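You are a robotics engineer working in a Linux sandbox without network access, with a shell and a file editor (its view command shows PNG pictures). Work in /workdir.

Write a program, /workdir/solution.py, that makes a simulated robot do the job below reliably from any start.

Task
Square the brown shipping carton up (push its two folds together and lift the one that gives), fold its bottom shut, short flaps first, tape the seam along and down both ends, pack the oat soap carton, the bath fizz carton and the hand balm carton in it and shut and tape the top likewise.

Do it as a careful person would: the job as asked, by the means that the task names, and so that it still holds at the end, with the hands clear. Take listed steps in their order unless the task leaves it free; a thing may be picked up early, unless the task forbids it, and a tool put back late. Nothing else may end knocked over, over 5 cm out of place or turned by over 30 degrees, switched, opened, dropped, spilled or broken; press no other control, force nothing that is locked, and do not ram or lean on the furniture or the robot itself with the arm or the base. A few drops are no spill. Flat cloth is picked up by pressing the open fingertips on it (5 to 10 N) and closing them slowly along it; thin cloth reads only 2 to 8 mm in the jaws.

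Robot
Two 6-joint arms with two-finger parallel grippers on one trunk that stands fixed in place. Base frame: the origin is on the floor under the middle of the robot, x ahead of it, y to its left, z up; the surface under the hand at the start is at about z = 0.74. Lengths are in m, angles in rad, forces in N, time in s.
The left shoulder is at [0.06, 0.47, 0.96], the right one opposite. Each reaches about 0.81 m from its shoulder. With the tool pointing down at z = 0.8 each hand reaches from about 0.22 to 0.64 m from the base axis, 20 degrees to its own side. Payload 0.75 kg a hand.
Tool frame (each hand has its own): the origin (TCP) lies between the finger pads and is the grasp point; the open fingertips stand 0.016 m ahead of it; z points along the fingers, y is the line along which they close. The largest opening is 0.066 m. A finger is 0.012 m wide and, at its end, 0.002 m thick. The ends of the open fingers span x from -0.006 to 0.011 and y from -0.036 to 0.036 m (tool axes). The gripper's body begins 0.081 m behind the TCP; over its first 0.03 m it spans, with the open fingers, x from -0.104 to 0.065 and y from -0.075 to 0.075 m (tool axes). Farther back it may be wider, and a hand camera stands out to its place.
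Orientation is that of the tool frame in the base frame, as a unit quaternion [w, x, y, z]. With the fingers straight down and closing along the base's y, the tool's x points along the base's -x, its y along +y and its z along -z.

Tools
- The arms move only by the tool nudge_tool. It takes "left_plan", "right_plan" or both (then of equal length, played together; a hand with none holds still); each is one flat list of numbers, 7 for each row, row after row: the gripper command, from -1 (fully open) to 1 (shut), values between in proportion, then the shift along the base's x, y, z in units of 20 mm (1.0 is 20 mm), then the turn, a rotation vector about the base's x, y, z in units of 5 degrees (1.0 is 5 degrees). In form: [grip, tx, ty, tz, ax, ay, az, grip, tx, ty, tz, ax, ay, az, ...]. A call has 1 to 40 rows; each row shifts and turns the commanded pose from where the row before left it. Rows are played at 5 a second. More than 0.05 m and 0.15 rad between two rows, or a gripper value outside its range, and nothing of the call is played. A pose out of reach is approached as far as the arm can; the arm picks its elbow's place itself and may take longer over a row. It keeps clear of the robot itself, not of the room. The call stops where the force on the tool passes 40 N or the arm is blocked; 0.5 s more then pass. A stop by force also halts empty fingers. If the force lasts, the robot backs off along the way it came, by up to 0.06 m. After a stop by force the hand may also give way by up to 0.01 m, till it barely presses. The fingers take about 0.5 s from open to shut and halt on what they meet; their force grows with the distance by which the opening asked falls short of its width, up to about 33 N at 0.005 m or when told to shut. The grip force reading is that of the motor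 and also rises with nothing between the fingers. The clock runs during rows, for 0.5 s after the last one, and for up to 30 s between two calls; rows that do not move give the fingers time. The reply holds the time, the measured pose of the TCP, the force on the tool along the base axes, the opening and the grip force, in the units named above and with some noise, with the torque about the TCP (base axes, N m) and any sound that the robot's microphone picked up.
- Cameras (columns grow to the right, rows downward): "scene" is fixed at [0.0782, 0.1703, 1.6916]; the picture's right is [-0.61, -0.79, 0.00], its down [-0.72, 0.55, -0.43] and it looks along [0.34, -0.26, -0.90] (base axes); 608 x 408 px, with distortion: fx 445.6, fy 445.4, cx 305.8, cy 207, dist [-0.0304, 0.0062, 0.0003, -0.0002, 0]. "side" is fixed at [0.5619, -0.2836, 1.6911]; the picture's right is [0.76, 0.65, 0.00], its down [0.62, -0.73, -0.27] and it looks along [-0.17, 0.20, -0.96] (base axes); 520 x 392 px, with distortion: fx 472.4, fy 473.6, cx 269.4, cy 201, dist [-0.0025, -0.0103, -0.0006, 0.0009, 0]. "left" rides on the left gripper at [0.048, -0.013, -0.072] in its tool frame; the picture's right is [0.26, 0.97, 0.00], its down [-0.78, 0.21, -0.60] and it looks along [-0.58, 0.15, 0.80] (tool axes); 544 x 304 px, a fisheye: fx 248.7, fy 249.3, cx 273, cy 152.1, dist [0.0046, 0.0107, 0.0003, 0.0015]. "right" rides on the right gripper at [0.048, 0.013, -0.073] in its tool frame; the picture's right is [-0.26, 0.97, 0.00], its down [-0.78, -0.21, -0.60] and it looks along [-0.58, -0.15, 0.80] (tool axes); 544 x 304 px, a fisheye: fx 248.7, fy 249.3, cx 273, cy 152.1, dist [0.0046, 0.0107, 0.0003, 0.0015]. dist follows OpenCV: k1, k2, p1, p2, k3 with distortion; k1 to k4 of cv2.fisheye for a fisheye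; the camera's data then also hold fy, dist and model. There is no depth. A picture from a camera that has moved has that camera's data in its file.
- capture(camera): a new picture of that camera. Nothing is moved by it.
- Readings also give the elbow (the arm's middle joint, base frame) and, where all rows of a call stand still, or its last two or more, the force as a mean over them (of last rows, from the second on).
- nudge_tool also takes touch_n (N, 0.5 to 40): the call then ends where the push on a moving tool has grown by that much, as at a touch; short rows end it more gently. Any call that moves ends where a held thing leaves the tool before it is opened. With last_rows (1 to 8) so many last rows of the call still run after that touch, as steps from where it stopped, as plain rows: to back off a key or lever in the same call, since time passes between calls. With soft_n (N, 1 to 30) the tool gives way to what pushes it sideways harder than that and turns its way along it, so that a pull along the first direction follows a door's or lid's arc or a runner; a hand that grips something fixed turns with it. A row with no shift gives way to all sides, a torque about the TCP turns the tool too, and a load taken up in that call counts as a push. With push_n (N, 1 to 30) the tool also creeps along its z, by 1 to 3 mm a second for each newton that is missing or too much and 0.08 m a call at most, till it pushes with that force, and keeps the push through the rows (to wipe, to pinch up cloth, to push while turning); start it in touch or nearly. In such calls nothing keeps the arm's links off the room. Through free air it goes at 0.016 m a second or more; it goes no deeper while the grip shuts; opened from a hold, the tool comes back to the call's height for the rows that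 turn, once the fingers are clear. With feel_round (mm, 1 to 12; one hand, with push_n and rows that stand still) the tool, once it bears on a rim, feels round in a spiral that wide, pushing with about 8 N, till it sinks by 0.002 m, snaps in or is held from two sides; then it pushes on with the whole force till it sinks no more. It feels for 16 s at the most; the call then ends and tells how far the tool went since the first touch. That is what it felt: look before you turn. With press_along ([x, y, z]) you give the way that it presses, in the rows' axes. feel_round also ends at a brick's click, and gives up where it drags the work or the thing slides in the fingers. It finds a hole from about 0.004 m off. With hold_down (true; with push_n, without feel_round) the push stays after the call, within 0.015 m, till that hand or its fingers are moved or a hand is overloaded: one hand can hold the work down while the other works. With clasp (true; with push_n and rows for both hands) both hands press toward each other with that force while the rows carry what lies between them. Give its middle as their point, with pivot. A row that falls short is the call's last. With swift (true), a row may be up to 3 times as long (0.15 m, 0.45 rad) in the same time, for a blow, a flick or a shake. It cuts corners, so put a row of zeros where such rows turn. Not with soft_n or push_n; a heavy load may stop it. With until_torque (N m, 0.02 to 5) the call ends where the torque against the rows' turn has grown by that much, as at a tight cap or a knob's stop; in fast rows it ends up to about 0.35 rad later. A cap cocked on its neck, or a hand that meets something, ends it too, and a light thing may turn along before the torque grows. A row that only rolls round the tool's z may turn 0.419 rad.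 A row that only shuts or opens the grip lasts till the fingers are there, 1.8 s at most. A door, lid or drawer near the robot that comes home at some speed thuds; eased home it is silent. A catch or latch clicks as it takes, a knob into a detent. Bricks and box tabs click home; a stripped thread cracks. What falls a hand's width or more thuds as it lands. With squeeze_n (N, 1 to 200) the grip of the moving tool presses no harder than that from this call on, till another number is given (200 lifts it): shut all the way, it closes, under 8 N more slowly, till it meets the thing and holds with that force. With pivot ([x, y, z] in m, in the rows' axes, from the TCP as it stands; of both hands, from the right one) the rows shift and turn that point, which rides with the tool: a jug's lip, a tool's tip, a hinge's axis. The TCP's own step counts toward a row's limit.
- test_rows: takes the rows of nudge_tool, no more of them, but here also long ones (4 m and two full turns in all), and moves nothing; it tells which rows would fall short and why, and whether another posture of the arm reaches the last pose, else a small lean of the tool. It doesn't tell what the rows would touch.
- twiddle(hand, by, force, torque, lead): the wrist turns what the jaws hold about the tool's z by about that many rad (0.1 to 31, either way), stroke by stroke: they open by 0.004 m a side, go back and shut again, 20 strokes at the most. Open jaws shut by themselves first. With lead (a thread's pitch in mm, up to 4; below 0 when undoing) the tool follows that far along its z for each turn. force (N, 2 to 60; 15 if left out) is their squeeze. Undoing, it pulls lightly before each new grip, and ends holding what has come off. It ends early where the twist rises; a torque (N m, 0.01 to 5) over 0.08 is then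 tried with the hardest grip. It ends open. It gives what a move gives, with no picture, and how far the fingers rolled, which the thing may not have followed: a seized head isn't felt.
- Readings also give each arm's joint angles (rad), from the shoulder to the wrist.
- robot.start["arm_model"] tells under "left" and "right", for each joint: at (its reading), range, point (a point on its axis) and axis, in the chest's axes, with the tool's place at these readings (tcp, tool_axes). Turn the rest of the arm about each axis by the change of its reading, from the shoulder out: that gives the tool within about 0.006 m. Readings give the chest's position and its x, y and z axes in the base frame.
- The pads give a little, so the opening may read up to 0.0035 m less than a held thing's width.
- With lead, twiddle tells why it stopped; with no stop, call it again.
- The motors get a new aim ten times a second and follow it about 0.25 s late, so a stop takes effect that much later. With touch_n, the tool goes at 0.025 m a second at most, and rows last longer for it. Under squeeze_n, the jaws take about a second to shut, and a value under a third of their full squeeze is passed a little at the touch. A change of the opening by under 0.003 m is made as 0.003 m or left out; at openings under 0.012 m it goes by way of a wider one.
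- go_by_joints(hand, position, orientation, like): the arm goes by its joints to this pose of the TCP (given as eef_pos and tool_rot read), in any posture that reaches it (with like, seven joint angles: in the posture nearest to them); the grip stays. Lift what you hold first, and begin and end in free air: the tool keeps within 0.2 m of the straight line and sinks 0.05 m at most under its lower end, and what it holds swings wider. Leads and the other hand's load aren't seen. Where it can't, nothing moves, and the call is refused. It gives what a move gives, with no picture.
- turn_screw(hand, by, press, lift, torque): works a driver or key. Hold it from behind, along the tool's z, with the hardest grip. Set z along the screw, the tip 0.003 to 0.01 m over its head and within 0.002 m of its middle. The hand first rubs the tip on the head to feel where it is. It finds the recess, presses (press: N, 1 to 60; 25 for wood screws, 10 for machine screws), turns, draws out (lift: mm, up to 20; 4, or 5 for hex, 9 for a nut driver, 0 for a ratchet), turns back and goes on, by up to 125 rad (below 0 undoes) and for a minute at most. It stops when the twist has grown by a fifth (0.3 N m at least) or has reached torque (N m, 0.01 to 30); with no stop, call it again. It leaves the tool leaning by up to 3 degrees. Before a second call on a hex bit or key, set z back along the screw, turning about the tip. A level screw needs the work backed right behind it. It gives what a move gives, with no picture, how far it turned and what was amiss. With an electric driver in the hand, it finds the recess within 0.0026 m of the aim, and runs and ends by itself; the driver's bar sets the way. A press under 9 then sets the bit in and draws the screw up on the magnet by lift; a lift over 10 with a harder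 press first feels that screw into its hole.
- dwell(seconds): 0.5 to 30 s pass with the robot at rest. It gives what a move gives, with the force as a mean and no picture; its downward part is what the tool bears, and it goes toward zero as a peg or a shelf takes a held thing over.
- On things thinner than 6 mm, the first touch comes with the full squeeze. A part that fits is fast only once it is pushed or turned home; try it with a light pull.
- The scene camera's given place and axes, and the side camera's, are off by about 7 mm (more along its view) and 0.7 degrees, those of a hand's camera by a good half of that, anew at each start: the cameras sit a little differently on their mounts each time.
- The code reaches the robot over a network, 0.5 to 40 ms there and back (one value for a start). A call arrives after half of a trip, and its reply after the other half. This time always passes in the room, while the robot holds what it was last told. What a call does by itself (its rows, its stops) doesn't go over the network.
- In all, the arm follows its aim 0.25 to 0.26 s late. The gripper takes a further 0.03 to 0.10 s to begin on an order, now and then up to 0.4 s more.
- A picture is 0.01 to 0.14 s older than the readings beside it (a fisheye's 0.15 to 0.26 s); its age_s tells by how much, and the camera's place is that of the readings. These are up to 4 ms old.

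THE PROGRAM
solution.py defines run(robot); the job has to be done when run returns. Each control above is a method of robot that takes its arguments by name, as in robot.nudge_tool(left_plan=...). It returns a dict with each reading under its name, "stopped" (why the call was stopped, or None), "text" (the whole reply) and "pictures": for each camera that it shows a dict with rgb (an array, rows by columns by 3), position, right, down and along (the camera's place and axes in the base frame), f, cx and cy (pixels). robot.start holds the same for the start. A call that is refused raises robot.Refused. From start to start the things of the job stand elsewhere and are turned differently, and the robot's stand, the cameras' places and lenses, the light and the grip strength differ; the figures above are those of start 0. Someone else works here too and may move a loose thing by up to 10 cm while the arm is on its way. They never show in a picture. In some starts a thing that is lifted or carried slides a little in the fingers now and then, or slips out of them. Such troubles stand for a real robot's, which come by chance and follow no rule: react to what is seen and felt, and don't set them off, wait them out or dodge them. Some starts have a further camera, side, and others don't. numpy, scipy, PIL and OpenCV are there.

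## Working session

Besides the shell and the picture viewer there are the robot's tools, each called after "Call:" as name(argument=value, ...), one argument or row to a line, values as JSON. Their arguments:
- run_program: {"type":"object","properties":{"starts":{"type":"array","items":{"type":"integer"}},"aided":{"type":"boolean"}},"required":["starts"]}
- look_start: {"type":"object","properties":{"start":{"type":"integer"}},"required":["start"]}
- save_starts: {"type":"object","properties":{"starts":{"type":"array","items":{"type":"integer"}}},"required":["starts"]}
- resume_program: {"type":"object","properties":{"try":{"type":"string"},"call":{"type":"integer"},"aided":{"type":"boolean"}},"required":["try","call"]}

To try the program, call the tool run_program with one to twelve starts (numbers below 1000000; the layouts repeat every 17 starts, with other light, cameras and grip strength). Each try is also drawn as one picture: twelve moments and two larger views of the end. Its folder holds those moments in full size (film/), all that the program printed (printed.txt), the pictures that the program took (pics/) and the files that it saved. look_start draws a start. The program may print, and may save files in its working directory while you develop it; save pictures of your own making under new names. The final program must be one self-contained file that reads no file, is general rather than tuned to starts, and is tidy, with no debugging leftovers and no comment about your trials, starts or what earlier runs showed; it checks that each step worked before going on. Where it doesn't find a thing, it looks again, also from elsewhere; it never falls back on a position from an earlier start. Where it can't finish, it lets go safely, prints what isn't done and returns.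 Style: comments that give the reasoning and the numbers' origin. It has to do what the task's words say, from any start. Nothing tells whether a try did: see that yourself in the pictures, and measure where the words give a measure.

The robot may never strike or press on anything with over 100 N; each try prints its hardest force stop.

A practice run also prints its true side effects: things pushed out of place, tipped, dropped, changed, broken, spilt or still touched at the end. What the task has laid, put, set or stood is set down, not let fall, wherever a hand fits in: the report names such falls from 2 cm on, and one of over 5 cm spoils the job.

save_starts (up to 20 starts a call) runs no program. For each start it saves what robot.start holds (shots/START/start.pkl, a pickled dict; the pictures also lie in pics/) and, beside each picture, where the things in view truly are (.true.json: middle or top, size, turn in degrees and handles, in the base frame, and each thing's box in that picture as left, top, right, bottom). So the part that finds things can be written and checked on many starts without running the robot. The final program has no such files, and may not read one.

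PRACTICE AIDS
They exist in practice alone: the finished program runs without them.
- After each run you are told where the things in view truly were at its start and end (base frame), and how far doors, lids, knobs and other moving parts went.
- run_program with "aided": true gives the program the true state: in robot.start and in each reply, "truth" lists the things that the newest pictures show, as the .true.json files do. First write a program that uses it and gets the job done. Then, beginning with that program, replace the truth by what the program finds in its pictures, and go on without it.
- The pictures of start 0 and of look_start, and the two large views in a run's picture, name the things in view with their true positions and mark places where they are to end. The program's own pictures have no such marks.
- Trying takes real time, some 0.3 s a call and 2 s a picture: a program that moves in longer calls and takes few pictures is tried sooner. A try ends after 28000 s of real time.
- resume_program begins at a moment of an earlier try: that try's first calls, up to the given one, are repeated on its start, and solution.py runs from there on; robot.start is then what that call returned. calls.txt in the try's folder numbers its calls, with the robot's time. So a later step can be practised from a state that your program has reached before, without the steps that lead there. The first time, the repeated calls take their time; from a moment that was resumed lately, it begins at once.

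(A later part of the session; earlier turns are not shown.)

Call:
run_program(
  starts=[0,13,2,11,5,15],
  aided=true,
)

```text
start 0: the program ran to its end; ended at 1631 s after 1097 calls; force stops 0; side effects: ct gun is still touched; picture: runs/065_start0/film.png
truly, at the start (base frame, m): brown shipping carton middle [0.375, -0.056, 0.742], turned -86.0 degrees; oat soap carton middle [0.446, 0.166, 0.764], turned 67.0 degrees; brown shipping carton inside top [0.331, -0.059, 0.818], turned -86.0 degrees; bath fizz carton middle [0.377, 0.212, 0.768], turned 67.0 degrees; hand balm carton middle [0.301, 0.239, 0.765], turned 67.0 degrees; green work board middle [0.377, 0.207, 0.744], turned 67.0 degrees; brown shipping carton left wall middle [0.373, -0.021, 0.748], turned to 2.0 degrees (shut 90.0, open 0.0); brown shipping carton left bottom flap middle [0.288, -0.027, 0.748], turned to 0.0 degrees (shut 90.0, open 0.0); brown shipping carton left top flap middle [0.458, -0.015, 0.748], turned to 0.0 degrees (shut 90.0, open 0.0); brown shipping carton front bottom flap middle [0.287, -0.062, 0.742], turned to 0.0 degrees (shut 90.0, open 0.0); brown shipping carton back bottom flap middle [0.297, -0.212, 0.751], turned to 0.0 degrees (shut 90.0, open 0.0); brown shipping carton front top flap middle [0.464, -0.05, 0.742], turned to 0.0 degrees (shut 90.0, open 0.0); brown shipping carton back wall middle [0.386, -0.206, 0.751], turned to 178.0 degrees (shut 90.0, open 0.0); brown shipping carton back top flap middle [0.475, -0.199, 0.751], turned to 0.0 degrees (shut 90.0, open 0.0)
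truly, at the end (base frame, m): brown shipping carton middle [0.405, -0.064, 0.792], turned -50.0 degrees; oat soap carton middle [0.347, -0.078, 0.762], turned 39.0 degrees; brown shipping carton inside top [0.346, -0.113, 0.748], turned -50.0 degrees; bath fizz carton middle [0.377, -0.124, 0.766], turned 41.0 degrees; hand balm carton middle [0.35, -0.104, 0.799], turned 41.0 degrees; brown shipping carton front top flap middle [0.375, -0.088, 0.843], turned to 90.3 degrees (shut 90.0, open 0.0); red tape gun middle [0.485, -0.434, 1.294], turned -11.0 degrees; brown shipping carton left top flap middle [0.3, -0.057, 0.839], turned to 90.8 degrees (shut 90.0, open 0.0); brown shipping carton back top flap middle [0.318, -0.14, 0.843], turned to 90.2 degrees (shut 90.0, open 0.0); brown shipping carton right top flap middle [0.393, -0.171, 0.839], turned to 90.5 degrees (shut 90.0, open 0.0); brown shipping carton front bottom flap middle [0.375, -0.088, 0.742], turned to 90.0 degrees (shut 90.0, open 0.0); brown shipping carton left wall middle [0.275, -0.028, 0.792], turned to 88.7 degrees (shut 90.0, open 0.0); brown shipping carton right wall middle [0.418, -0.2, 0.792], turned to 88.7 degrees (shut 90.0, open 0.0); brown shipping carton back wall middle [0.289, -0.164, 0.792], turned to 91.3 degrees (shut 90.0, open 0.0); brown shipping carton left bottom flap middle [0.3, -0.057, 0.745], turned to 89.7 degrees (shut 90.0, open 0.0); brown shipping carton back bottom flap middle [0.318, -0.14, 0.742], turned to 90.0 degrees (shut 90.0, open 0.0)
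truly, parts that move: brown shipping carton left wall turns from 90 (shut) to 0 (open) degrees: 2 at the start, 2 to 135 on the way, 88.7 at the end; brown shipping carton left bottom flap turns from 90 (shut) to 0 (open) degrees: 0 at the start, 0 to 157.9 on the way, 89.7 at the end; brown shipping carton left top flap turns from 90 (shut) to 0 (open) degrees: 0 at the start, -0.3 to 158.1 on the way, 90.8 at the end; brown shipping carton front bottom flap turns from 90 (shut) to 0 (open) degrees: 0 at the start, 0 to 90.6 on the way, 90 at the end; brown shipping carton back bottom flap turns from 90 (shut) to 0 (open) degrees: 0 at the start, 0 to 90.5 on the way, 90 at the end; brown shipping carton front top flap turns from 90 (shut) to 0 (open) degrees: 0 at the start, -0.3 to 90.4 on the way, 90.3 at the end; brown shipping carton back wall turns from 90 (shut) to 0 (open) degrees: 178 at the start, 45 to 178 on the way, 91.3 at the end; brown shipping carton back top flap turns from 90 (shut) to 0 (open) degrees: 0 at the start, -2 to 90.5 on the way, 90.2 at the end
[#617 t871] Trouble while packing the hand balm carton: something holds the right hand back
[#825 t1188] Trouble while closing its top: stopped (right hand): the arm was blocked; the commanded pose is now the measured one
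[#964 t1417] Trouble while closing its top: the robot refused a move: it found no way there; nothing moved
[#1094 t1631] Trouble while closing its top: the robot refused a move: it found no way there; nothing moved
stopped at 1095
calls 1095 t 1631 wall 1675

start 13: the program ran to its end; ended at 1254 s after 855 calls; force stops 0; side effects: none; picture: runs/065_start13/film.png
truly, at the start (base frame, m): oat soap carton middle [0.352, 0.143, 0.764], turned -63.0 degrees; brown shipping carton inside top [0.427, -0.095, 0.818], turned -104.0 degrees; bath fizz carton middle [0.432, 0.166, 0.768], turned -63.0 degrees; hand balm carton middle [0.501, 0.207, 0.765], turned -63.0 degrees; brown shipping carton back bottom flap middle [0.347, -0.229, 0.751], turned to 0.0 degrees (shut 90.0, open 0.0); brown shipping carton front bottom flap middle [0.384, -0.084, 0.742], turned to 0.0 degrees (shut 90.0, open 0.0); brown shipping carton back wall middle [0.433, -0.251, 0.751], turned to 178.0 degrees (shut 90.0, open 0.0); brown shipping carton left bottom flap middle [0.397, -0.051, 0.748], turned to 0.0 degrees (shut 90.0, open 0.0); brown shipping carton left wall middle [0.479, -0.072, 0.748], turned to 2.0 degrees (shut 90.0, open 0.0); green work board middle [0.427, 0.17, 0.744], turned -63.0 degrees; brown shipping carton back top flap middle [0.519, -0.273, 0.751], turned to 0.0 degrees (shut 90.0, open 0.0); brown shipping carton front top flap middle [0.556, -0.128, 0.742], turned to 0.0 degrees (shut 90.0, open 0.0); brown shipping carton left top flap middle [0.561, -0.093, 0.748], turned to 0.0 degrees (shut 90.0, open 0.0)
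truly, at the end (base frame, m): brown shipping carton middle [0.435, -0.09, 0.792], turned -36.0 degrees; oat soap carton middle [0.385, -0.116, 0.762], turned 53.0 degrees; brown shipping carton inside top [0.39, -0.152, 0.748], turned -36.0 degrees; bath fizz carton middle [0.426, -0.156, 0.767], turned -126.0 degrees; hand balm carton middle [0.39, -0.146, 0.799], turned 54.0 degrees; red tape gun middle [0.456, -0.516, 0.769], turned 4.0 degrees; brown shipping carton back top flap middle [0.367, -0.183, 0.843], turned to 90.3 degrees (shut 90.0, open 0.0); brown shipping carton back wall middle [0.345, -0.214, 0.792], turned to 89.9 degrees (shut 90.0, open 0.0); brown shipping carton right top flap middle [0.45, -0.195, 0.838], turned to 92.0 degrees (shut 90.0, open 0.0); brown shipping carton right wall middle [0.48, -0.218, 0.792], turned to 90.1 degrees (shut 90.0, open 0.0); brown shipping carton left top flap middle [0.33, -0.109, 0.838], turned to 92.0 degrees (shut 90.0, open 0.0); brown shipping carton front top flap middle [0.413, -0.121, 0.843], turned to 90.4 degrees (shut 90.0, open 0.0); brown shipping carton back bottom flap middle [0.367, -0.183, 0.742], turned to 90.0 degrees (shut 90.0, open 0.0); green work board middle [0.428, 0.17, 0.744], turned -63.0 degrees; brown shipping carton left wall middle [0.299, -0.087, 0.792], turned to 90.1 degrees (shut 90.0, open 0.0)
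truly, parts that move: brown shipping carton back bottom flap turns from 90 (shut) to 0 (open) degrees: 0 at the start, 0 to 90.8 on the way, 90 at the end; brown shipping carton front bottom flap turns from 90 (shut) to 0 (open) degrees: 0 at the start, 0 to 90.8 on the way, 90 at the end; brown shipping carton back wall turns from 90 (shut) to 0 (open) degrees: 178 at the start, 45 to 178 on the way, 89.9 at the end; brown shipping carton left bottom flap turns from 90 (shut) to 0 (open) degrees: 0 at the start, 0 to 158.6 on the way, 89.7 at the end; brown shipping carton left wall turns from 90 (shut) to 0 (open) degrees: 2 at the start, 2 to 135 on the way, 90.1 at the end; brown shipping carton back top flap turns from 90 (shut) to 0 (open) degrees: 0 at the start, -3.4 to 90.5 on the way, 90.3 at the end; brown shipping carton front top flap turns from 90 (shut) to 0 (open) degrees: 0 at the start, -0.3 to 90.5 on the way, 90.4 at the end; brown shipping carton left top flap turns from 90 (shut) to 0 (open) degrees: 0 at the start, -0.2 to 158.6 on the way, 92 at the end
[#855 t1254] The carton is packed and taped shut.
calls 855 t 1254 wall 1147

start 2: the program ran to its end; ended at 1332 s after 928 calls; force stops 0; side effects: none; picture: runs/065_start2/film.png
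truly, at the start (base frame, m): brown shipping carton middle [0.308, -0.238, 0.742], turned -69.0 degrees; oat soap carton middle [0.34, 0.063, 0.764], turned -76.0 degrees; brown shipping carton inside top [0.267, -0.254, 0.818], turned -69.0 degrees; bath fizz carton middle [0.423, 0.069, 0.768], turned -76.0 degrees; hand balm carton middle [0.499, 0.093, 0.765], turned -76.0 degrees; brown shipping carton back top flap middle [0.444, -0.347, 0.751], turned to 0.0 degrees (shut 90.0, open 0.0); brown shipping carton back wall middle [0.361, -0.378, 0.751], turned to 178.0 degrees (shut 90.0, open 0.0); green work board middle [0.42, 0.073, 0.744], turned -76.0 degrees; brown shipping carton front top flap middle [0.392, -0.207, 0.742], turned to 0.0 degrees (shut 90.0, open 0.0); brown shipping carton back bottom flap middle [0.278, -0.409, 0.751], turned to 0.0 degrees (shut 90.0, open 0.0); brown shipping carton left top flap middle [0.376, -0.175, 0.748], turned to 0.0 degrees (shut 90.0, open 0.0); carton leaflet middle [0.664, -0.302, 0.873], turned -95.0 degrees; brown shipping carton left wall middle [0.296, -0.205, 0.748], turned to 2.0 degrees (shut 90.0, open 0.0); brown shipping carton front bottom flap middle [0.225, -0.269, 0.742], turned to 0.0 degrees (shut 90.0, open 0.0); brown shipping carton left bottom flap middle [0.217, -0.235, 0.748], turned to 0.0 degrees (shut 90.0, open 0.0); red tape gun middle [0.328, -0.621, 0.769], turned 7.0 degrees
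truly, at the end (base frame, m): brown shipping carton middle [0.416, -0.11, 0.792], turned -31.0 degrees; oat soap carton middle [0.373, -0.143, 0.762], turned -119.0 degrees; brown shipping carton inside top [0.376, -0.175, 0.748], turned -31.0 degrees; bath fizz carton middle [0.413, -0.179, 0.767], turned 61.0 degrees; hand balm carton middle [0.377, -0.174, 0.799], turned 61.0 degrees; brown shipping carton back top flap middle [0.361, -0.211, 0.843], turned to 90.3 degrees (shut 90.0, open 0.0); red tape gun middle [0.343, -0.619, 0.769], turned 6.0 degrees; brown shipping carton back wall middle [0.341, -0.244, 0.792], turned to 92.4 degrees (shut 90.0, open 0.0); brown shipping carton right top flap middle [0.441, -0.216, 0.838], turned to 91.5 degrees (shut 90.0, open 0.0); brown shipping carton left top flap middle [0.316, -0.137, 0.838], turned to 91.4 degrees (shut 90.0, open 0.0); brown shipping carton right wall middle [0.474, -0.235, 0.792], turned to 87.6 degrees (shut 90.0, open 0.0); brown shipping carton front top flap middle [0.396, -0.142, 0.843], turned to 90.4 degrees (shut 90.0, open 0.0); brown shipping carton back bottom flap middle [0.361, -0.211, 0.742], turned to 90.0 degrees (shut 90.0, open 0.0); brown shipping carton left wall middle [0.283, -0.119, 0.792], turned to 87.6 degrees (shut 90.0, open 0.0); brown shipping carton left bottom flap middle [0.316, -0.137, 0.745], turned to 89.7 degrees (shut 90.0, open 0.0); brown shipping carton front bottom flap middle [0.396, -0.142, 0.742], turned to 90.0 degrees (shut 90.0, open 0.0)
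truly, parts that move: brown shipping carton back top flap turns from 90 (shut) to 0 (open) degrees: 0 at the start, -5.5 to 90.5 on the way, 90.3 at the end; brown shipping carton back wall turns from 90 (shut) to 0 (open) degrees: 178 at the start, 45 to 178 on the way, 92.4 at the end; brown shipping carton front top flap turns from 90 (shut) to 0 (open) degrees: 0 at the start, -0.1 to 90.4 on the way, 90.4 at the end; brown shipping carton back bottom flap turns from 90 (shut) to 0 (open) degrees: 0 at the start, 0 to 90.4 on the way, 90 at the end; brown shipping carton left top flap turns from 90 (shut) to 0 (open) degrees: 0 at the start, -0.8 to 156.5 on the way, 91.4 at the end; brown shipping carton left wall turns from 90 (shut) to 0 (open) degrees: 2 at the start, 2 to 135 on the way, 87.6 at the end; brown shipping carton front bottom flap turns from 90 (shut) to 0 (open) degrees: 0 at the start, 0 to 90.4 on the way, 90 at the end; brown shipping carton left bottom flap turns from 90 (shut) to 0 (open) degrees: 0 at the start, 0 to 159.1 on the way, 89.7 at the end
[#708 t1000] Trouble while closing its top: the hands have no room there
[#928 t1332] The carton is packed and taped shut.
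calls 928 t 1332 wall 1281

start 11: the program ran to its end; ended at 259 s after 184 calls; force stops 4, the hardest at 63 N; side effects: none; picture: runs/065_start11/film.png
truly, at the start (base frame, m): brown shipping carton middle [0.444, -0.161, 0.742], turned -120.0 degrees; oat soap carton middle [0.303, 0.085, 0.764], turned -73.0 degrees; brown shipping carton inside top [0.405, -0.139, 0.818], turned -120.0 degrees; bath fizz carton middle [0.386, 0.095, 0.768], turned -73.0 degrees; hand balm carton middle [0.46, 0.124, 0.765], turned -73.0 degrees; brown shipping carton back bottom flap middle [0.292, -0.246, 0.751], turned to 0.0 degrees (shut 90.0, open 0.0); brown shipping carton back wall middle [0.369, -0.291, 0.751], turned to 178.0 degrees (shut 90.0, open 0.0); brown shipping carton front bottom flap middle [0.367, -0.117, 0.742], turned to 0.0 degrees (shut 90.0, open 0.0); brown shipping carton left bottom flap middle [0.388, -0.088, 0.748], turned to 0.0 degrees (shut 90.0, open 0.0); brown shipping carton left wall middle [0.462, -0.131, 0.748], turned to 2.0 degrees (shut 90.0, open 0.0); green work board middle [0.382, 0.1, 0.744], turned -73.0 degrees; brown shipping carton right bottom flap middle [0.278, -0.278, 0.744], turned to -0.0 degrees (shut 90.0, open 0.0); brown shipping carton back top flap middle [0.445, -0.335, 0.751], turned to 0.0 degrees (shut 90.0, open 0.0); brown shipping carton front top flap middle [0.521, -0.206, 0.742], turned to 0.0 degrees (shut 90.0, open 0.0); brown shipping carton left top flap middle [0.535, -0.173, 0.748], turned to 0.0 degrees (shut 90.0, open 0.0); carton leaflet middle [0.707, -0.169, 0.873], turned -92.0 degrees
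truly, at the end (base frame, m): brown shipping carton middle [0.387, -0.173, 0.742], turned -120.0 degrees; oat soap carton middle [0.303, 0.085, 0.764], turned -73.0 degrees; brown shipping carton inside top [0.348, -0.151, 0.818], turned -120.0 degrees; bath fizz carton middle [0.386, 0.095, 0.768], turned -73.0 degrees; hand balm carton middle [0.46, 0.124, 0.765], turned -73.0 degrees; brown shipping carton left wall middle [0.405, -0.143, 0.748], turned to 2.0 degrees (shut 90.0, open 0.0); brown shipping carton right wall middle [0.294, -0.333, 0.744], turned to 2.0 degrees (shut 90.0, open 0.0); brown shipping carton left bottom flap middle [0.331, -0.1, 0.748], turned to 0.0 degrees (shut 90.0, open 0.0); brown shipping carton left top flap middle [0.478, -0.186, 0.748], turned to 0.0 degrees (shut 90.0, open 0.0); brown shipping carton back wall middle [0.312, -0.303, 0.751], turned to 178.0 degrees (shut 90.0, open 0.0); brown shipping carton back top flap middle [0.388, -0.347, 0.751], turned to 0.0 degrees (shut 90.0, open 0.0); brown shipping carton front bottom flap middle [0.31, -0.129, 0.742], turned to 0.0 degrees (shut 90.0, open 0.0); brown shipping carton front top flap middle [0.464, -0.218, 0.742], turned to 0.0 degrees (shut 90.0, open 0.0); green work board middle [0.382, 0.1, 0.744], turned -73.0 degrees; brown shipping carton back bottom flap middle [0.235, -0.258, 0.751], turned to 0.0 degrees (shut 90.0, open 0.0); red tape gun middle [0.433, -0.561, 0.769], turned 6.0 degrees
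truly, parts that move: brown shipping carton back bottom flap turns from 90 (shut) to 0 (open) degrees: 0 at the start, 0 to 0 on the way, 0 at the end; brown shipping carton back wall turns from 90 (shut) to 0 (open) degrees: 178 at the start, 178 to 178 on the way, 178 at the end; brown shipping carton front bottom flap turns from 90 (shut) to 0 (open) degrees: 0 at the start, 0 to 0 on the way, 0 at the end; brown shipping carton left bottom flap turns from 90 (shut) to 0 (open) degrees: 0 at the start, 0 to 0 on the way, 0 at the end; brown shipping carton left wall turns from 90 (shut) to 0 (open) degrees: 2 at the start, 2 to 2 on the way, 2 at the end; brown shipping carton right bottom flap turns from 90 (shut) to 0 (open) degrees: -0 at the start, -0 to -0 on the way, -0 at the end; brown shipping carton back top flap turns from 90 (shut) to 0 (open) degrees: 0 at the start, 0 to 0 on the way, 0 at the end; brown shipping carton front top flap turns from 90 (shut) to 0 (open) degrees: 0 at the start, 0 to 0 on the way, 0 at the end
[#96 t122] Trouble while squaring the carton up: stopped in row 3 (right hand): the force on the tool passed its limit at 59 N (the readings are from after the stop); the commanded pose is now the measured one
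[#125 t169] Trouble while squaring the carton up: stopped in row 3 (right hand): the force on the tool passed its limit at 59 N (the readings are from after the stop); the commanded pose is now the measured one
[#154 t214] Trouble while squaring the carton up: stopped in row 2 (right hand): the force on the tool passed its limit at 63 N (the readings are from after the stop); the commanded pose is now the measured one
[#183 t258] Trouble while squaring the carton up: stopped in row 3 (right hand): the force on the tool passed its limit at 62 N (the readings are from after the stop); the commanded pose is now the measured one
stopped at 184
calls 184 t 258 wall 250

start 5: the program ran to its end; ended at 635 s after 472 calls; force stops 0; side effects: carton front bottom is still touched; ct gun is still touched; picture: runs/065_start5/film.png
truly, at the start (base frame, m): oat soap carton middle [0.558, 0.116, 0.764], turned 107.0 degrees; brown shipping carton inside top [0.454, -0.197, 0.818], turned -85.0 degrees; bath fizz carton middle [0.475, 0.106, 0.768], turned 107.0 degrees; hand balm carton middle [0.4, 0.078, 0.765], turned 107.0 degrees; brown shipping carton front bottom flap middle [0.41, -0.201, 0.742], turned to 0.0 degrees (shut 90.0, open 0.0); brown shipping carton left bottom flap middle [0.411, -0.166, 0.748], turned to 0.0 degrees (shut 90.0, open 0.0); brown shipping carton back bottom flap middle [0.423, -0.351, 0.751], turned to 0.0 degrees (shut 90.0, open 0.0); green work board middle [0.478, 0.102, 0.744], turned 107.0 degrees; brown shipping carton left wall middle [0.496, -0.159, 0.748], turned to 2.0 degrees (shut 90.0, open 0.0); brown shipping carton right bottom flap middle [0.43, -0.385, 0.744], turned to -0.0 degrees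 (shut 90.0, open 0.0); brown shipping carton back wall middle [0.511, -0.343, 0.751], turned to 178.0 degrees (shut 90.0, open 0.0); brown shipping carton right wall middle [0.514, -0.378, 0.744], turned to 2.0 degrees (shut 90.0, open 0.0); brown shipping carton left top flap middle [0.58, -0.151, 0.748], turned to 0.0 degrees (shut 90.0, open 0.0); brown shipping carton front top flap middle [0.587, -0.186, 0.742], turned to 0.0 degrees (shut 90.0, open 0.0); brown shipping carton back top flap middle [0.6, -0.335, 0.751], turned to 0.0 degrees (shut 90.0, open 0.0); brown shipping carton right top flap middle [0.599, -0.371, 0.744], turned to -0.0 degrees (shut 90.0, open 0.0)
truly, at the end (base frame, m): brown shipping carton middle [0.291, -0.209, 0.866], turned -38.0 degrees; oat soap carton middle [0.558, 0.116, 0.764], turned 107.0 degrees; brown shipping carton inside top [0.339, -0.149, 0.911], turned -38.0 degrees; bath fizz carton middle [0.475, 0.106, 0.768], turned 107.0 degrees; hand balm carton middle [0.4, 0.078, 0.765], turned 107.0 degrees; brown shipping carton left bottom flap middle [0.282, -0.106, 0.912], turned to 91.8 degrees (shut 90.0, open 0.0); brown shipping carton back bottom flap middle [0.372, -0.116, 0.94], turned to 53.4 degrees (shut 90.0, open 0.0); brown shipping carton front bottom flap middle [0.312, -0.183, 0.936], turned to 61.1 degrees (shut 90.0, open 0.0); red tape gun middle [0.679, -0.612, 0.891], turned 14.0 degrees; brown shipping carton left wall middle [0.254, -0.081, 0.866], turned to 87.5 degrees (shut 90.0, open 0.0); brown shipping carton back wall middle [0.391, -0.092, 0.866], turned to 92.5 degrees (shut 90.0, open 0.0); brown shipping carton right bottom flap middle [0.4, -0.195, 0.912], turned to 91.6 degrees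 (shut 90.0, open 0.0); brown shipping carton right wall middle [0.429, -0.22, 0.866], turned to 87.5 degrees (shut 90.0, open 0.0); brown shipping carton left top flap middle [0.254, -0.081, 0.782], turned to 0.0 degrees (shut 90.0, open 0.0); brown shipping carton back top flap middle [0.391, -0.093, 0.778], turned to 1.6 degrees (shut 90.0, open 0.0); brown shipping carton front top flap middle [0.292, -0.208, 0.778], turned to 1.2 degrees (shut 90.0, open 0.0)
truly, parts that move: brown shipping carton front bottom flap turns from 90 (shut) to 0 (open) degrees: 0 at the start, 0 to 90.7 on the way, 61.1 at the end; brown shipping carton left bottom flap turns from 90 (shut) to 0 (open) degrees: 0 at the start, 0 to 159.2 on the way, 91.8 at the end; brown shipping carton back bottom flap turns from 90 (shut) to 0 (open) degrees: 0 at the start, 0 to 90.5 on the way, 53.4 at the end; brown shipping carton left wall turns from 90 (shut) to 0 (open) degrees: 2 at the start, 2 to 135 on the way, 87.5 at the end; brown shipping carton right bottom flap turns from 90 (shut) to 0 (open) degrees: -0 at the start, -0 to 158.5 on the way, 91.6 at the end; brown shipping carton back wall turns from 90 (shut) to 0 (open) degrees: 178 at the start, 45 to 178 on the way, 92.5 at the end; brown shipping carton right wall turns from 90 (shut) to 0 (open) degrees: 2 at the start, 2 to 135 on the way, 87.5 at the end; brown shipping carton left top flap turns from 90 (shut) to 0 (open) degrees: 0 at the start, 0 to 0 on the way, 0 at the end
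[#259 t353] Trouble while closing its bottom: the robot refused a move: it found no way there; nothing moved
[#344 t469] Trouble while closing its bottom: the robot refused a move: it found no way there; nothing moved
[#464 t630] Trouble while closing its bottom: the robot refused a move: it found no way there; nothing moved
[#468 t635] Trouble while closing its bottom: stopped (right hand): the arm was blocked; the commanded pose is now the measured one
stopped at 469
calls 469 t 635 wall 600

start 15: the program ran to its end; ended at 1614 s after 1091 calls; force stops 1, the hardest at 43 N; side effects: ct gun is still touched; picture: runs/065_start15/film.png
truly, at the start (base frame, m): brown shipping carton middle [0.343, -0.114, 0.742], turned -117.0 degrees; oat soap carton middle [0.345, 0.173, 0.764], turned -71.0 degrees; brown shipping carton inside top [0.303, -0.094, 0.818], turned -117.0 degrees; bath fizz carton middle [0.427, 0.185, 0.768], turned -71.0 degrees; hand balm carton middle [0.501, 0.215, 0.765], turned -71.0 degrees; green work board middle [0.424, 0.189, 0.744], turned -71.0 degrees; brown shipping carton front top flap middle [0.423, -0.154, 0.742], turned to 0.0 degrees (shut 90.0, open 0.0); brown shipping carton left top flap middle [0.435, -0.121, 0.748], turned to 0.0 degrees (shut 90.0, open 0.0); brown shipping carton back top flap middle [0.355, -0.288, 0.751], turned to 0.0 degrees (shut 90.0, open 0.0); brown shipping carton left wall middle [0.359, -0.083, 0.748], turned to 2.0 degrees (shut 90.0, open 0.0); brown shipping carton back wall middle [0.276, -0.248, 0.751], turned to 178.0 degrees (shut 90.0, open 0.0); carton leaflet middle [0.61, -0.245, 0.873], turned -89.0 degrees; brown shipping carton front bottom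 flap middle [0.264, -0.075, 0.742], turned to 0.0 degrees (shut 90.0, open 0.0); brown shipping carton left bottom flap middle [0.283, -0.045, 0.748], turned to 0.0 degrees (shut 90.0, open 0.0); brown shipping carton back bottom flap middle [0.196, -0.208, 0.751], turned to 0.0 degrees (shut 90.0, open 0.0)
truly, at the end (base frame, m): brown shipping carton middle [0.448, -0.092, 0.792], turned -56.0 degrees; oat soap carton middle [0.389, -0.099, 0.762], turned -144.0 degrees; brown shipping carton inside top [0.385, -0.135, 0.748], turned -56.0 degrees; bath fizz carton middle [0.417, -0.145, 0.766], turned -144.0 degrees; hand balm carton middle [0.386, -0.126, 0.799], turned 36.0 degrees; red tape gun middle [0.302, 0.027, 1.003], turned -98.0 degrees; brown shipping carton front top flap middle [0.417, -0.114, 0.843], turned to 90.3 degrees (shut 90.0, open 0.0); brown shipping carton left top flap middle [0.346, -0.075, 0.839], turned to 90.4 degrees (shut 90.0, open 0.0); brown shipping carton back top flap middle [0.355, -0.161, 0.843], turned to 90.3 degrees (shut 90.0, open 0.0); brown shipping carton left wall middle [0.324, -0.044, 0.792], turned to 88.0 degrees (shut 90.0, open 0.0); brown shipping carton back wall middle [0.323, -0.182, 0.792], turned to 92.0 degrees (shut 90.0, open 0.0); brown shipping carton front bottom flap middle [0.417, -0.114, 0.742], turned to 90.0 degrees (shut 90.0, open 0.0); brown shipping carton left bottom flap middle [0.346, -0.075, 0.745], turned to 89.7 degrees (shut 90.0, open 0.0); brown shipping carton back bottom flap middle [0.355, -0.161, 0.742], turned to 90.0 degrees (shut 90.0, open 0.0); carton leaflet middle [0.61, -0.245, 0.873], turned -89.0 degrees; green work board middle [0.424, 0.189, 0.744], turned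 -71.0 degrees
truly, parts that move: brown shipping carton front top flap turns from 90 (shut) to 0 (open) degrees: 0 at the start, -1.1 to 90.3 on the way, 90.3 at the end; brown shipping carton left top flap turns from 90 (shut) to 0 (open) degrees: 0 at the start, -0.2 to 157.9 on the way, 90.4 at the end; brown shipping carton back top flap turns from 90 (shut) to 0 (open) degrees: 0 at the start, -3.9 to 90.4 on the way, 90.3 at the end; brown shipping carton left wall turns from 90 (shut) to 0 (open) degrees: 2 at the start, 2 to 135 on the way, 88 at the end; brown shipping carton back wall turns from 90 (shut) to 0 (open) degrees: 178 at the start, 45 to 178 on the way, 92 at the end; brown shipping carton front bottom flap turns from 90 (shut) to 0 (open) degrees: 0 at the start, 0 to 90.5 on the way, 90 at the end; brown shipping carton left bottom flap turns from 90 (shut) to 0 (open) degrees: 0 at the start, 0 to 157.6 on the way, 89.7 at the end; brown shipping carton back bottom flap turns from 90 (shut) to 0 (open) degrees: 0 at the start, 0 to 90.4 on the way, 90 at the end
[#269 t393] Trouble while closing its bottom: the tape gun was not where it had been seen
[#406 t614] Trouble while closing its bottom: the tape does not cover the seam and both ends
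[#506 t752] Trouble while closing its bottom: the robot refused a move: it found no way there; nothing moved
[#1086 t1608] While taping: stopped in row 11 (right hand): the arm was blocked; the commanded pose is now the measured one
[#1089 t1614] Trouble while closing its top: stopped (right hand): the force on the tool passed its limit at 43 N (the readings are from after the stop); the commanded pose is now the measured one
stopped at 1090
calls 1090 t 1614 wall 1558
```

```bash
cd /workdir; sed -n '/^#250 /,/^#262 /p' runs/065_start5/log.txt | cut -c1-200; grep -n "^ *2[56][0-9]" runs/065_start5/calls.txt | cut -c1-400 | tail -14; echo; W=260 ./st 065_start11 68 100
```

```text
#250 nu fetch_gun:1744 t338 r[0.589 -0.633 0.788] e[-3 -1 -3][0 0 -0] F[-3 0 0] w50 
#251 nu fetch_gun:1745 t340 r[0.591 -0.633 0.750] e[-0 -2 -1][-0 0 -0] F[2 -1 0] w50 
#252 nu fetch_gun:1746 t341 r[0.590 -0.633 0.748] e[-1 -2 -3][-0 0 -0] F[2 -1 0] w50 
#253 nu fetch_gun:1746 t342 r[0.588 -0.630 0.749] e[-3 1 -2][0 1 0] F[-0 -0 -0] w50 
#254 nu fetch_gun:1747 t344 r[0.589 -0.630 0.749] e[-3 1 -2][0 1 0] F[1 0 -1] w22 
#255 nu fetch_gun:1753 t350 r[0.600 -0.627 0.886] e[-5 2 -14][0 2 0] F[1 -0 -6] w22 
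#256 nu fetch_gun:1754 t351 r[0.600 -0.627 0.887] e[-5 1 -13][0 2 0] F[0 0 -5] w22 
#257 nu init:43 t352 r[0.600 -0.627 0.888] e[-4 1 -12][0 2 0] F[1 0 -6] w22 
#258 ca init:43 t352   C[0.306, -0.223, 0.866] y-34 t90 bB90 bT2 bW91 fB91 fT0 lB98 lT0 lW89 rB94 rW89 bath[0.475, 0.106, 0.768] y107 t0 hand[0.4, 0.078, 0.765] y107 t0 oat [0.558, 0.116, 0.764] y107 
   grip [46.9 0.9 1.2 4.9]
DID fetch_gun
MARK 258 call 258
#259 go run_tape:1808 t353 r[0.605 -0.620 1.026] e[0 -1 -5][0 0 0] F[0 0 -5] w22 
REFUSED run_tape:1808 the robot refused a move: it found no way there; nothing moved
PRINT Trouble while closing its bottom: the robot refused a move: it found no way there; nothing moved
#260 ca peek:47 t353   C[0.306, -0.223, 0.866] y-34 t90 bB90 bT2 bW91 fB91 fT-0 lB98 lT0 lW89 rB94 rW89 bath[0.475, 0.106, 0.768] y107 t0 hand[0.4, 0.078, 0.765] y107 t0 oat [0.558, 0.116, 0.764] y107
MARK 260 call 260
STEP closing its bottom recover wall 333s
#261 nu back_off:2098 t356 l[0.318 -0.135 0.953] e[-4 7 -27][3 2 0] F[-1 0 -1] w66 | r[0.610 -0.648 1.083] e[4 -1 54][-1 -4 0] F[-6 2 -7] w22 
#262 go return_gun:1763 t358 r[0.604 -0.627 0.889] e[1 2 -6][0 0 0] F[6 -2 -5] w22 
256:256 350.9 s nudge_tool
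257:257 352.0 s nudge_tool
258:258 352.0 s capture
259:259 353.3 s go_by_joints
260:260 353.3 s capture
261:261 356.1 s nudge_tool
262:262 357.6 s go_by_joints
263:263 358.7 s nudge_tool
264:264 361.4 s nudge_tool
265:265 364.7 s nudge_tool
266:266 365.8 s nudge_tool
267:267 367.0 s nudge_tool
268:268 369.1 s nudge_tool
269:269 371.4 s nudge_tool

#68 ca peek:47 t65   C[0.444, -0.161, 0.742] y-120 t0 bB0 bT0 bW178 fB0 fT0 lB0 rB-0 rW2 bath[0.386, 0.095, 0.768] y-73 t0 hand[0.46, 0.124, 0.765] y-73 t0 oat [0.303, 0.085, 0.764] y-73 t0 red [0.433, -0.561, 0.769] y6 t0
STEP squaring the carton up square wall 64s
   confirm flat found 0.79 off [0.0 -0.7] 0.6 truth [0 -3] 0.7
#72 nu carry:1367 t83 r[0.404 -0.223 0.767] e[-1 1 0][0 -0 0] F[1 -0 1] w66 
#73 nu carry:1368 t84 r[0.406 -0.223 0.768] e[0 1 1][-0 0 0] F[-4 -1 1] w66 
#74 nu carry:1369 t86 r[0.409 -0.222 0.754] e[4 2 2][0 -0 0] F[1 1 19] w66 
#75 nu carry:1372 t89 r[0.351 -0.235 0.755] e[7 -3 3][0 -1 0] F[6 1 9] w66 
#76 nu carry:1377 t90 r[0.351 -0.235 0.755] e[7 -3 3][0 -1 0] F[6 1 8] w66 
#77 nu carry:1378 t93 r[0.345 -0.232 0.871] e[1 0 -1][-0 0 0] F[-0 -0 -2] w66 
   find flat n2 (0.06,) found 0.79 at [385 -172] -119.8 off [0 5] 0.2 truth [0 -2] 0.2 h0.1 skew 0.0 flaps [0 0 0 0] 0.2s
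   confirm flat found 0.85 off [1.0 -0.2] 0.2 truth [1 -3] 0.5
#93 nu carry:1367 t118 l[0.446 -0.060 0.743] e[-0 0 1][0 -0 0] F[-4 3 2] w0 | r[0.283 -0.432 0.742] e[-2 1 0][-0 -0 1] F[-14 -5 28] w0 
#94 nu carry:1368 t120 r[0.283 -0.432 0.742] e[-2 1 0][0 0 -0] F[-12 -3 20] w0 
#95 nu carry:1368 t121 l[0.446 -0.060 0.742] e[-0 -0 -0][0 -0 -0] F[-3 3 2] w0 | r[0.283 -0.432 0.742] e[-2 1 0][0 0 -0] F[-12 -2 20] w0 
#96 nu carry:1369 t122 l[0.442 -0.066 0.741] e[-0 -0 -0][0 0 0] F[3 -2 2] w0 | r[0.285 -0.431 0.744] e[-0 -0 -0][0 0 0] F[0 -1 1] w0 stopped in row 3 (right hand): the force on the tool passed its limit at 59 N (the readings are from after the stop);
PRINT Trouble while squaring the carton up: stopped in row 3 (right hand): the force on the tool passed its limit at 59 N (the readings are from after the stop);
#97 ca peek:47 t122   C[0.387, -0.173, 0.742] y-120 t0 bT0 bW178 fB0 fT0 lB0 lT0 lW2 rB-0 rT-0 rW2 bath[0.386, 0.095, 0.768] y-73 t0 hand[0.46, 0.124, 0.765] y-73 t0 oat [0.303, 0.085, 0.764] y-73 t0
STEP squaring the carton up recover wall 119s
#98 nu back_off:2098 t127 l[0.463 -0.047 0.961] e[11 2 20][-1 -1 1] F[-4 5 -1] w0 | r[0.276 -0.451 0.945] e[1 -3 1][-0 -0 0] F[0 0 -2] w0 
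```

```bash
cd /workdir && for s in 0 13 2 5 15; do grep -m3 "prise_open" runs/065_start$s/log.txt | sed -n 2p | cut -c1-170; done; echo; cat dev/sim.py | head -50; echo; sed -n '/^#818 /,/^#830 /p' runs/065_start0/log.txt | grep -v " ca \|MARK" | cut -c1-210; echo;  sed -n '/^#462 /,/^#469 /p' runs/065_start5/log.txt | grep -v " ca \|MARK"| cut -c1-210
```

```text
#96 nu prise_open:1474 t110 l[0.356 0.031 0.741] e[-0 2 1][0 -0 -0] F[-8 12 16] w0 | r[0.384 -0.364 0.740] e[-2 1 0][-0 -0 1] F[-2 -1 14] w0 
#97 nu prise_open:1474 t112 l[0.449 -0.035 0.742] e[-0 1 2][0 -0 -0] F[-7 9 12] w0 | r[0.342 -0.417 0.738] e[-4 1 -2][-0 1 0] F[1 1 10] w0 
#125 nu prise_open:1474 t146 l[0.333 -0.108 0.740] e[-0 1 0][0 0 0] F[-4 8 10] w0 | r[0.427 -0.490 0.742] e[-1 2 2][0 0 0] F[-3 -0 16] w0 
#94 nu prise_open:1474 t107 l[0.393 -0.104 0.741] e[0 1 1][0 -0 -0] F[-5 8 9] w0 | r[0.423 -0.498 0.742] e[-0 -0 2][0 -0 0] F[-2 -2 18] w0 
#115 nu prise_open:1474 t154 l[0.359 -0.052 0.741] e[-0 2 1][0 -0 -0] F[-6 11 13] w0 | r[0.325 -0.447 0.740] e[-4 0 -0][-0 0 0] F[-3 -2 14] w0 

"""a robot that does just what it is told (for dry runs)"""
from prog import *
class Sim:
    class Refused(Exception): pass
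    def __init__(s,rig=None):
        s.arms=[Arm('left'),Arm('right')]; s.gap={}
        for i,a in enumerate(s.arms):
            a.angles=rig.arms[i].angles.copy() if rig else a.solve(vec(.33,-.15*a.side,1.),DOWN); a.ordered=rig.arms[i].ordered if rig else a.links(a.angles)[0]; a.gap=rig.arms[i].gap if rig else .066
        s.start=s.reply()
    def reply(s):
        r={'time':0,'stopped':None,'text':''}
        for a in s.arms: r.update({a.name+'_eef_pos':tcp_of(a.links(a.angles)[0]),a.name+'_wrist_force':[0,0,0],a.name+'_width':a.gap,a.name+'_joint angles':np.insert(a.angles,2,0)})
        return r
    def nudge_tool(s,**k):
        for a in s.arms:
            rows=np.reshape(k.get(a.name+'_plan',[]),(-1,7)); assert len(rows)<=40
            for row in rows:
                assert length(row[1:4])*.02<.05 and length(row[4:])*5*DEG<.15,row
                R=turned(row[4:]*5*DEG)@a.ordered.R; a.ordered=Frame(tcp_of(a.ordered)+row[1:4]*.02+.016*R[:,2],R); a.gap=(1-row[0])*.033
                a.angles=min((a.solve(a.ordered.p,R,b) for b in (1,-1)),key=lambda q:np.abs(q-a.angles).sum())
        return s.reply()
    def dwell(s,**k): return s.reply()
    def go_by_joints(s,hand,position,orientation,like):
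        a=s.arms[hand=='right']; a.angles=np.delete(like,2); a.ordered=a.links(a.angles)[0]; return s.reply()
    def capture(s,camera): return dict(s.reply(),pictures={camera:dict(rgb=np.zeros((304,544,3),np.uint8),f=249,fy=249,cx=273,cy=152,dist=[0]*4)})

#818 nu lead:1817 t1173 r[0.214 0.077 0.946] e[-2 -5 6][1 1 -1] F[-3 3 -3] w23  heard: rip
#819 nu lead:1819 t1174 r[0.214 0.077 0.939] e[-2 -5 -2][1 1 -1] F[-2 2 -2] w23  heard: snap, rip
#820 nu lead:1817 t1176 r[0.219 0.071 0.936] e[-3 -7 -8][-1 1 -1] F[-3 8 -5] w23 
#821 nu lead:1817 t1177 r[0.223 0.066 0.942] e[-4 -7 -8][-1 1 -1] F[-2 6 -6] w23  heard: snap
#822 nu lead:1817 t1182 r[0.229 0.062 1.074] e[-0 -3 -3][-0 0 -0] F[-1 2 -6] w23 
#823 nu lead:1817 t1185 l[0.388 -0.085 0.894] e[-2 -0 -3][1 0 -0] F[1 0 -2] w66 
DID run_tape
#824 go return_gun:1763 t1186 r[0.174 0.074 1.096] e[-2 0 4][0 -0 0] F[1 -7 -7] w23 
#825 go return_gun:1763 t1188 r[0.302 -0.012 1.102] e[-0 -0 -0][0 0 0] F[-1 -3 -8] w23 stopped (right hand): the arm was blocked; the commanded pose is now the measured one
PRINT Trouble while closing its top: stopped (right hand): the arm was blocked; the commanded pose is now the measured one
STEP closing its top recover wall 1133s
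#827 nu back_off:2098 t1190 l[0.383 -0.082 0.960] e[-5 3 -20][1 1 -0] F[3 -4 -1] w66 | r[0.306 -0.034 1.156] e[6 -14 9][3 -1 -1] F[0 0 -5] w23 
#828 go return_gun:1763 t1192 r[0.176 0.003 1.120] e[-1 2 -2][-0 -0 -0] F[-0 6 -2] w23 
#829 go return_gun:1763 t1194 r[0.396 -0.170 1.186] e[2 -1 -1][-0 -0 -1] F[1 4 -1] w23 
#830 go return_gun:1763 t1196 r[0.450 -0.401 1.263] e[1 -2 2][-0 -0 -1] F[3 0 -1] w23 

#462 nu init:43 t628 r[0.607 -0.631 0.884] e[-5 1 -16][0 2 1] F[2 1 -6] w22 
   grip [45.8 0.5 1.1 5.5]
DID fetch_gun
#464 go run_tape:1808 t630 r[0.612 -0.632 1.069] e[0 2 8][-0 -1 0] F[-7 3 -8] w22 
REFUSED run_tape:1808 the robot refused a move: it found no way there; nothing moved
PRINT Trouble while closing its bottom: the robot refused a move: it found no way there; nothing moved
STEP closing its bottom recover wall 593s
#466 nu back_off:2098 t633 l[0.310 -0.122 0.955] e[-10 5 -25][3 2 -0] F[1 -2 -0] w66 | r[0.613 -0.661 1.094] e[-1 -5 27][-1 -3 -1] F[-4 0 -5] w22 
#467 go return_gun:1763 t634 r[0.640 -0.651 0.955] e[0 2 -43][1 3 0] F[18 -6 -4] w22 
#468 go return_gun:1763 t635 r[0.628 -0.646 0.893] e[-0 -0 -0][0 0 0] F[-4 1 -5] w22 stopped (right hand): the arm was blocked; the commanded pose is now the measured one
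PRINT Trouble while closing its bottom: stopped (right hand): the arm was blocked; the commanded pose is now the measured one
```

```bash
cd /workdir && cat dev/ld.py; ls runs/065_start0/mark* | sed 's/.*mark_//' | sort -n | tr '\n' ' '; echo; ls runs/065_start5/mark* | sed 's/.*mark_//' | sort -n | tr '\n' ' '; echo; ls runs/065_start15/mark* | sed 's/.*mark_//' | sort -n | tr '\n' ' '; echo; ls runs/065_start2/mark* | sed 's/.*mark_//' | sort -n | tr '\n' ' '
```

```text
import sys,os; sys.path.insert(0,'/workdir/dev'); os.makedirs('/tmp/dry',exist_ok=True); os.chdir('/tmp/dry')
from hooks import *
import glob
def rundirs(r): return sorted(glob.glob(f'/workdir/runs/{r}*'))
def last(): return sorted(glob.glob('/workdir/runs/*'),key=os.path.getmtime)[-1]
def load(d,name='survey'): return pickle.load(open(f'{d}/mark_{name}.pk','rb'))[0]
def views_of(d,lo=0,hi=9999): return [pickle.load(open(p,'rb')) for p in sorted(glob.glob(d+'/v0*.pkl')) if lo<=int(p.split('/')[-1][1:5])<=hi]
def truth_of(views): return {k:t for v in views for k,t in v.truth.items()}
def sheet(ims,cols,scale=1,name='/workdir/v/m.png'):
    ims=[cv2.resize(i,None,fx=scale,fy=scale,interpolation=cv2.INTER_AREA if scale<1 else cv2.INTER_CUBIC) for i in ims]
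    H=max(i.shape[0] for i in ims);W=max(i.shape[1] for i in ims)
    ims=[cv2.copyMakeBorder(i,0,H-i.shape[0],0,W-i.shape[1],0) for i in ims]
    while len(ims)%cols: ims.append(np.zeros_like(ims[0]))
    cv2.imwrite(name,np.vstack([np.hstack(ims[i:i+cols]) for i in range(0,len(ims),cols)]))
def bgr(v,label=None):
    im=v.rgb[...,::-1].copy()
    if label is not None: cv2.putText(im,str(label),(4,16),0,.55,(0,255,255),1)
    return im
def survey_data():
    for d in rundirs('042')+rundirs('043'):
        rig,views,P=load(d)
        for v in views: v.develop()
        yield d.split('start')[-1],rig,views,P,truth_of(views)
def fr(t): return Frame(vec(*t['centre']),Rz(t['yaw']*DEG))
def draw(v,shape,scale=1.5,im=None,col=(0,0,255),behind=()):
    if im is None: im=cv2.resize(v.rgb[...,::-1],None,fx=scale,fy=scale,interpolation=cv2.INTER_CUBIC)
    P=points_on(shape,*stations(shape,.005))[0]
    P=P[~hidden(v.eye.p,P,np.array([*shape,*behind]))&(v.eye.local(P)[:,2]>.02)]
    for u in v.pixels(P): cv2.circle(im,tuple(int(round(c*16)) for c in (u+.5)*scale-.5),12,col,-1,cv2.LINE_AA,4)
    return im
def why(cell,needs,site):
    o=[]
    for n_,way in enumerate(needs.ways):
        arm=way.arm; e,style,b=cell.judge(way,site); aims=[a.within(site,*style) for a in way.aims]
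        room,b=arm.best_bend(aims); q=np.array([arm.solve(a.tip,a.R,b) for a in aims])-arm.errors[:6]
        m=np.minimum(q-LOWEST,HIGHEST-q); m[:,4]=np.minimum(m[:,4],abs(q[:,4])); k,j=np.unravel_index(m.argmin(),m.shape)
        w=[(room/10/DEG,f'{arm.name[0]}{n_}.{k}q{j+1}')]
        for k,a in enumerate(aims):
            P=arm.shape(arm.solve(a.tip,a.R,b),a.gap,way.holds,bare=.03)
            w+=[(clearance(P,B)/.015,f'{arm.name[0]}{n_}.{k}-{n[:5]}') for n,B in cell.things.items() if n not in way.touches]
        o.append(min(w))
    o+=[(clearance(site.world(needs.swept),B)/.015,f'C-{n[:5]}') for n,B in cell.things.items() if n not in ('carton','table')]
    return ' '.join(f'{n}:{e:.1f}' for e,n in sorted(o)[:3] if e<1) or 'ok'
def fs(F): return f'({F.p[0]*1e3:.0f} {F.p[1]*1e3:.0f} {F.yaw/DEG:.0f})'
def plan_view(cell,extra=(),name='/workdir/v/m.png',ret=False):
    im=np.full((600,900,3),255,np.uint8); px=lambda p:(int(350-p[1]*700),int(600-p[0]*700))
    for n,B in cell.things.items():
        if n=='table': continue
        for b in B:
            for p in b.skin(.01):
                if p[2]>.735: cv2.circle(im,px(p),0,(0,0,0) if p[2]<.77 else(190,190,190),-1)
    for P,col in extra:
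        for p in P: cv2.circle(im,px(p),1,col,-1)
    if ret: return im
    cv2.imwrite(name,im)
68.pk 119.pk 154.pk 205.pk 238.pk 263.pk 304.pk 335.pk 411.pk 457.pk 499.pk 503.pk 527.pk 569.pk 573.pk 601.pk 618.pk 634.pk 671.pk 675.pk 723.pk 757.pk 777.pk 823.pk 826.pk 859.pk 890.pk 915.pk 963.pk 965.pk 995.pk 1024.pk 1042.pk 1091.pk 1095.pk 
68.pk 117.pk 145.pk 198.pk 231.pk 258.pk 260.pk 289.pk 322.pk 343.pk 345.pk 380.pk 438.pk 463.pk 465.pk 469.pk 
67.pk 137.pk 171.pk 226.pk 258.pk 270.pk 285.pk 315.pk 332.pk 376.pk 407.pk 421.pk 486.pk 504.pk 507.pk 535.pk 563.pk 581.pk 624.pk 661.pk 714.pk 760.pk 799.pk 803.pk 830.pk 872.pk 876.pk 901.pk 940.pk 944.pk 995.pk 1029.pk 1046.pk 1087.pk 1090.pk 
68.pk 147.pk 176.pk 227.pk 258.pk 282.pk 325.pk 364.pk 418.pk 460.pk 464.pk 515.pk 556.pk 560.pk 585.pk 626.pk 631.pk 709.pk 724.pk 784.pk 817.pk 841.pk 887.pk 923.pk 928.pk 
```

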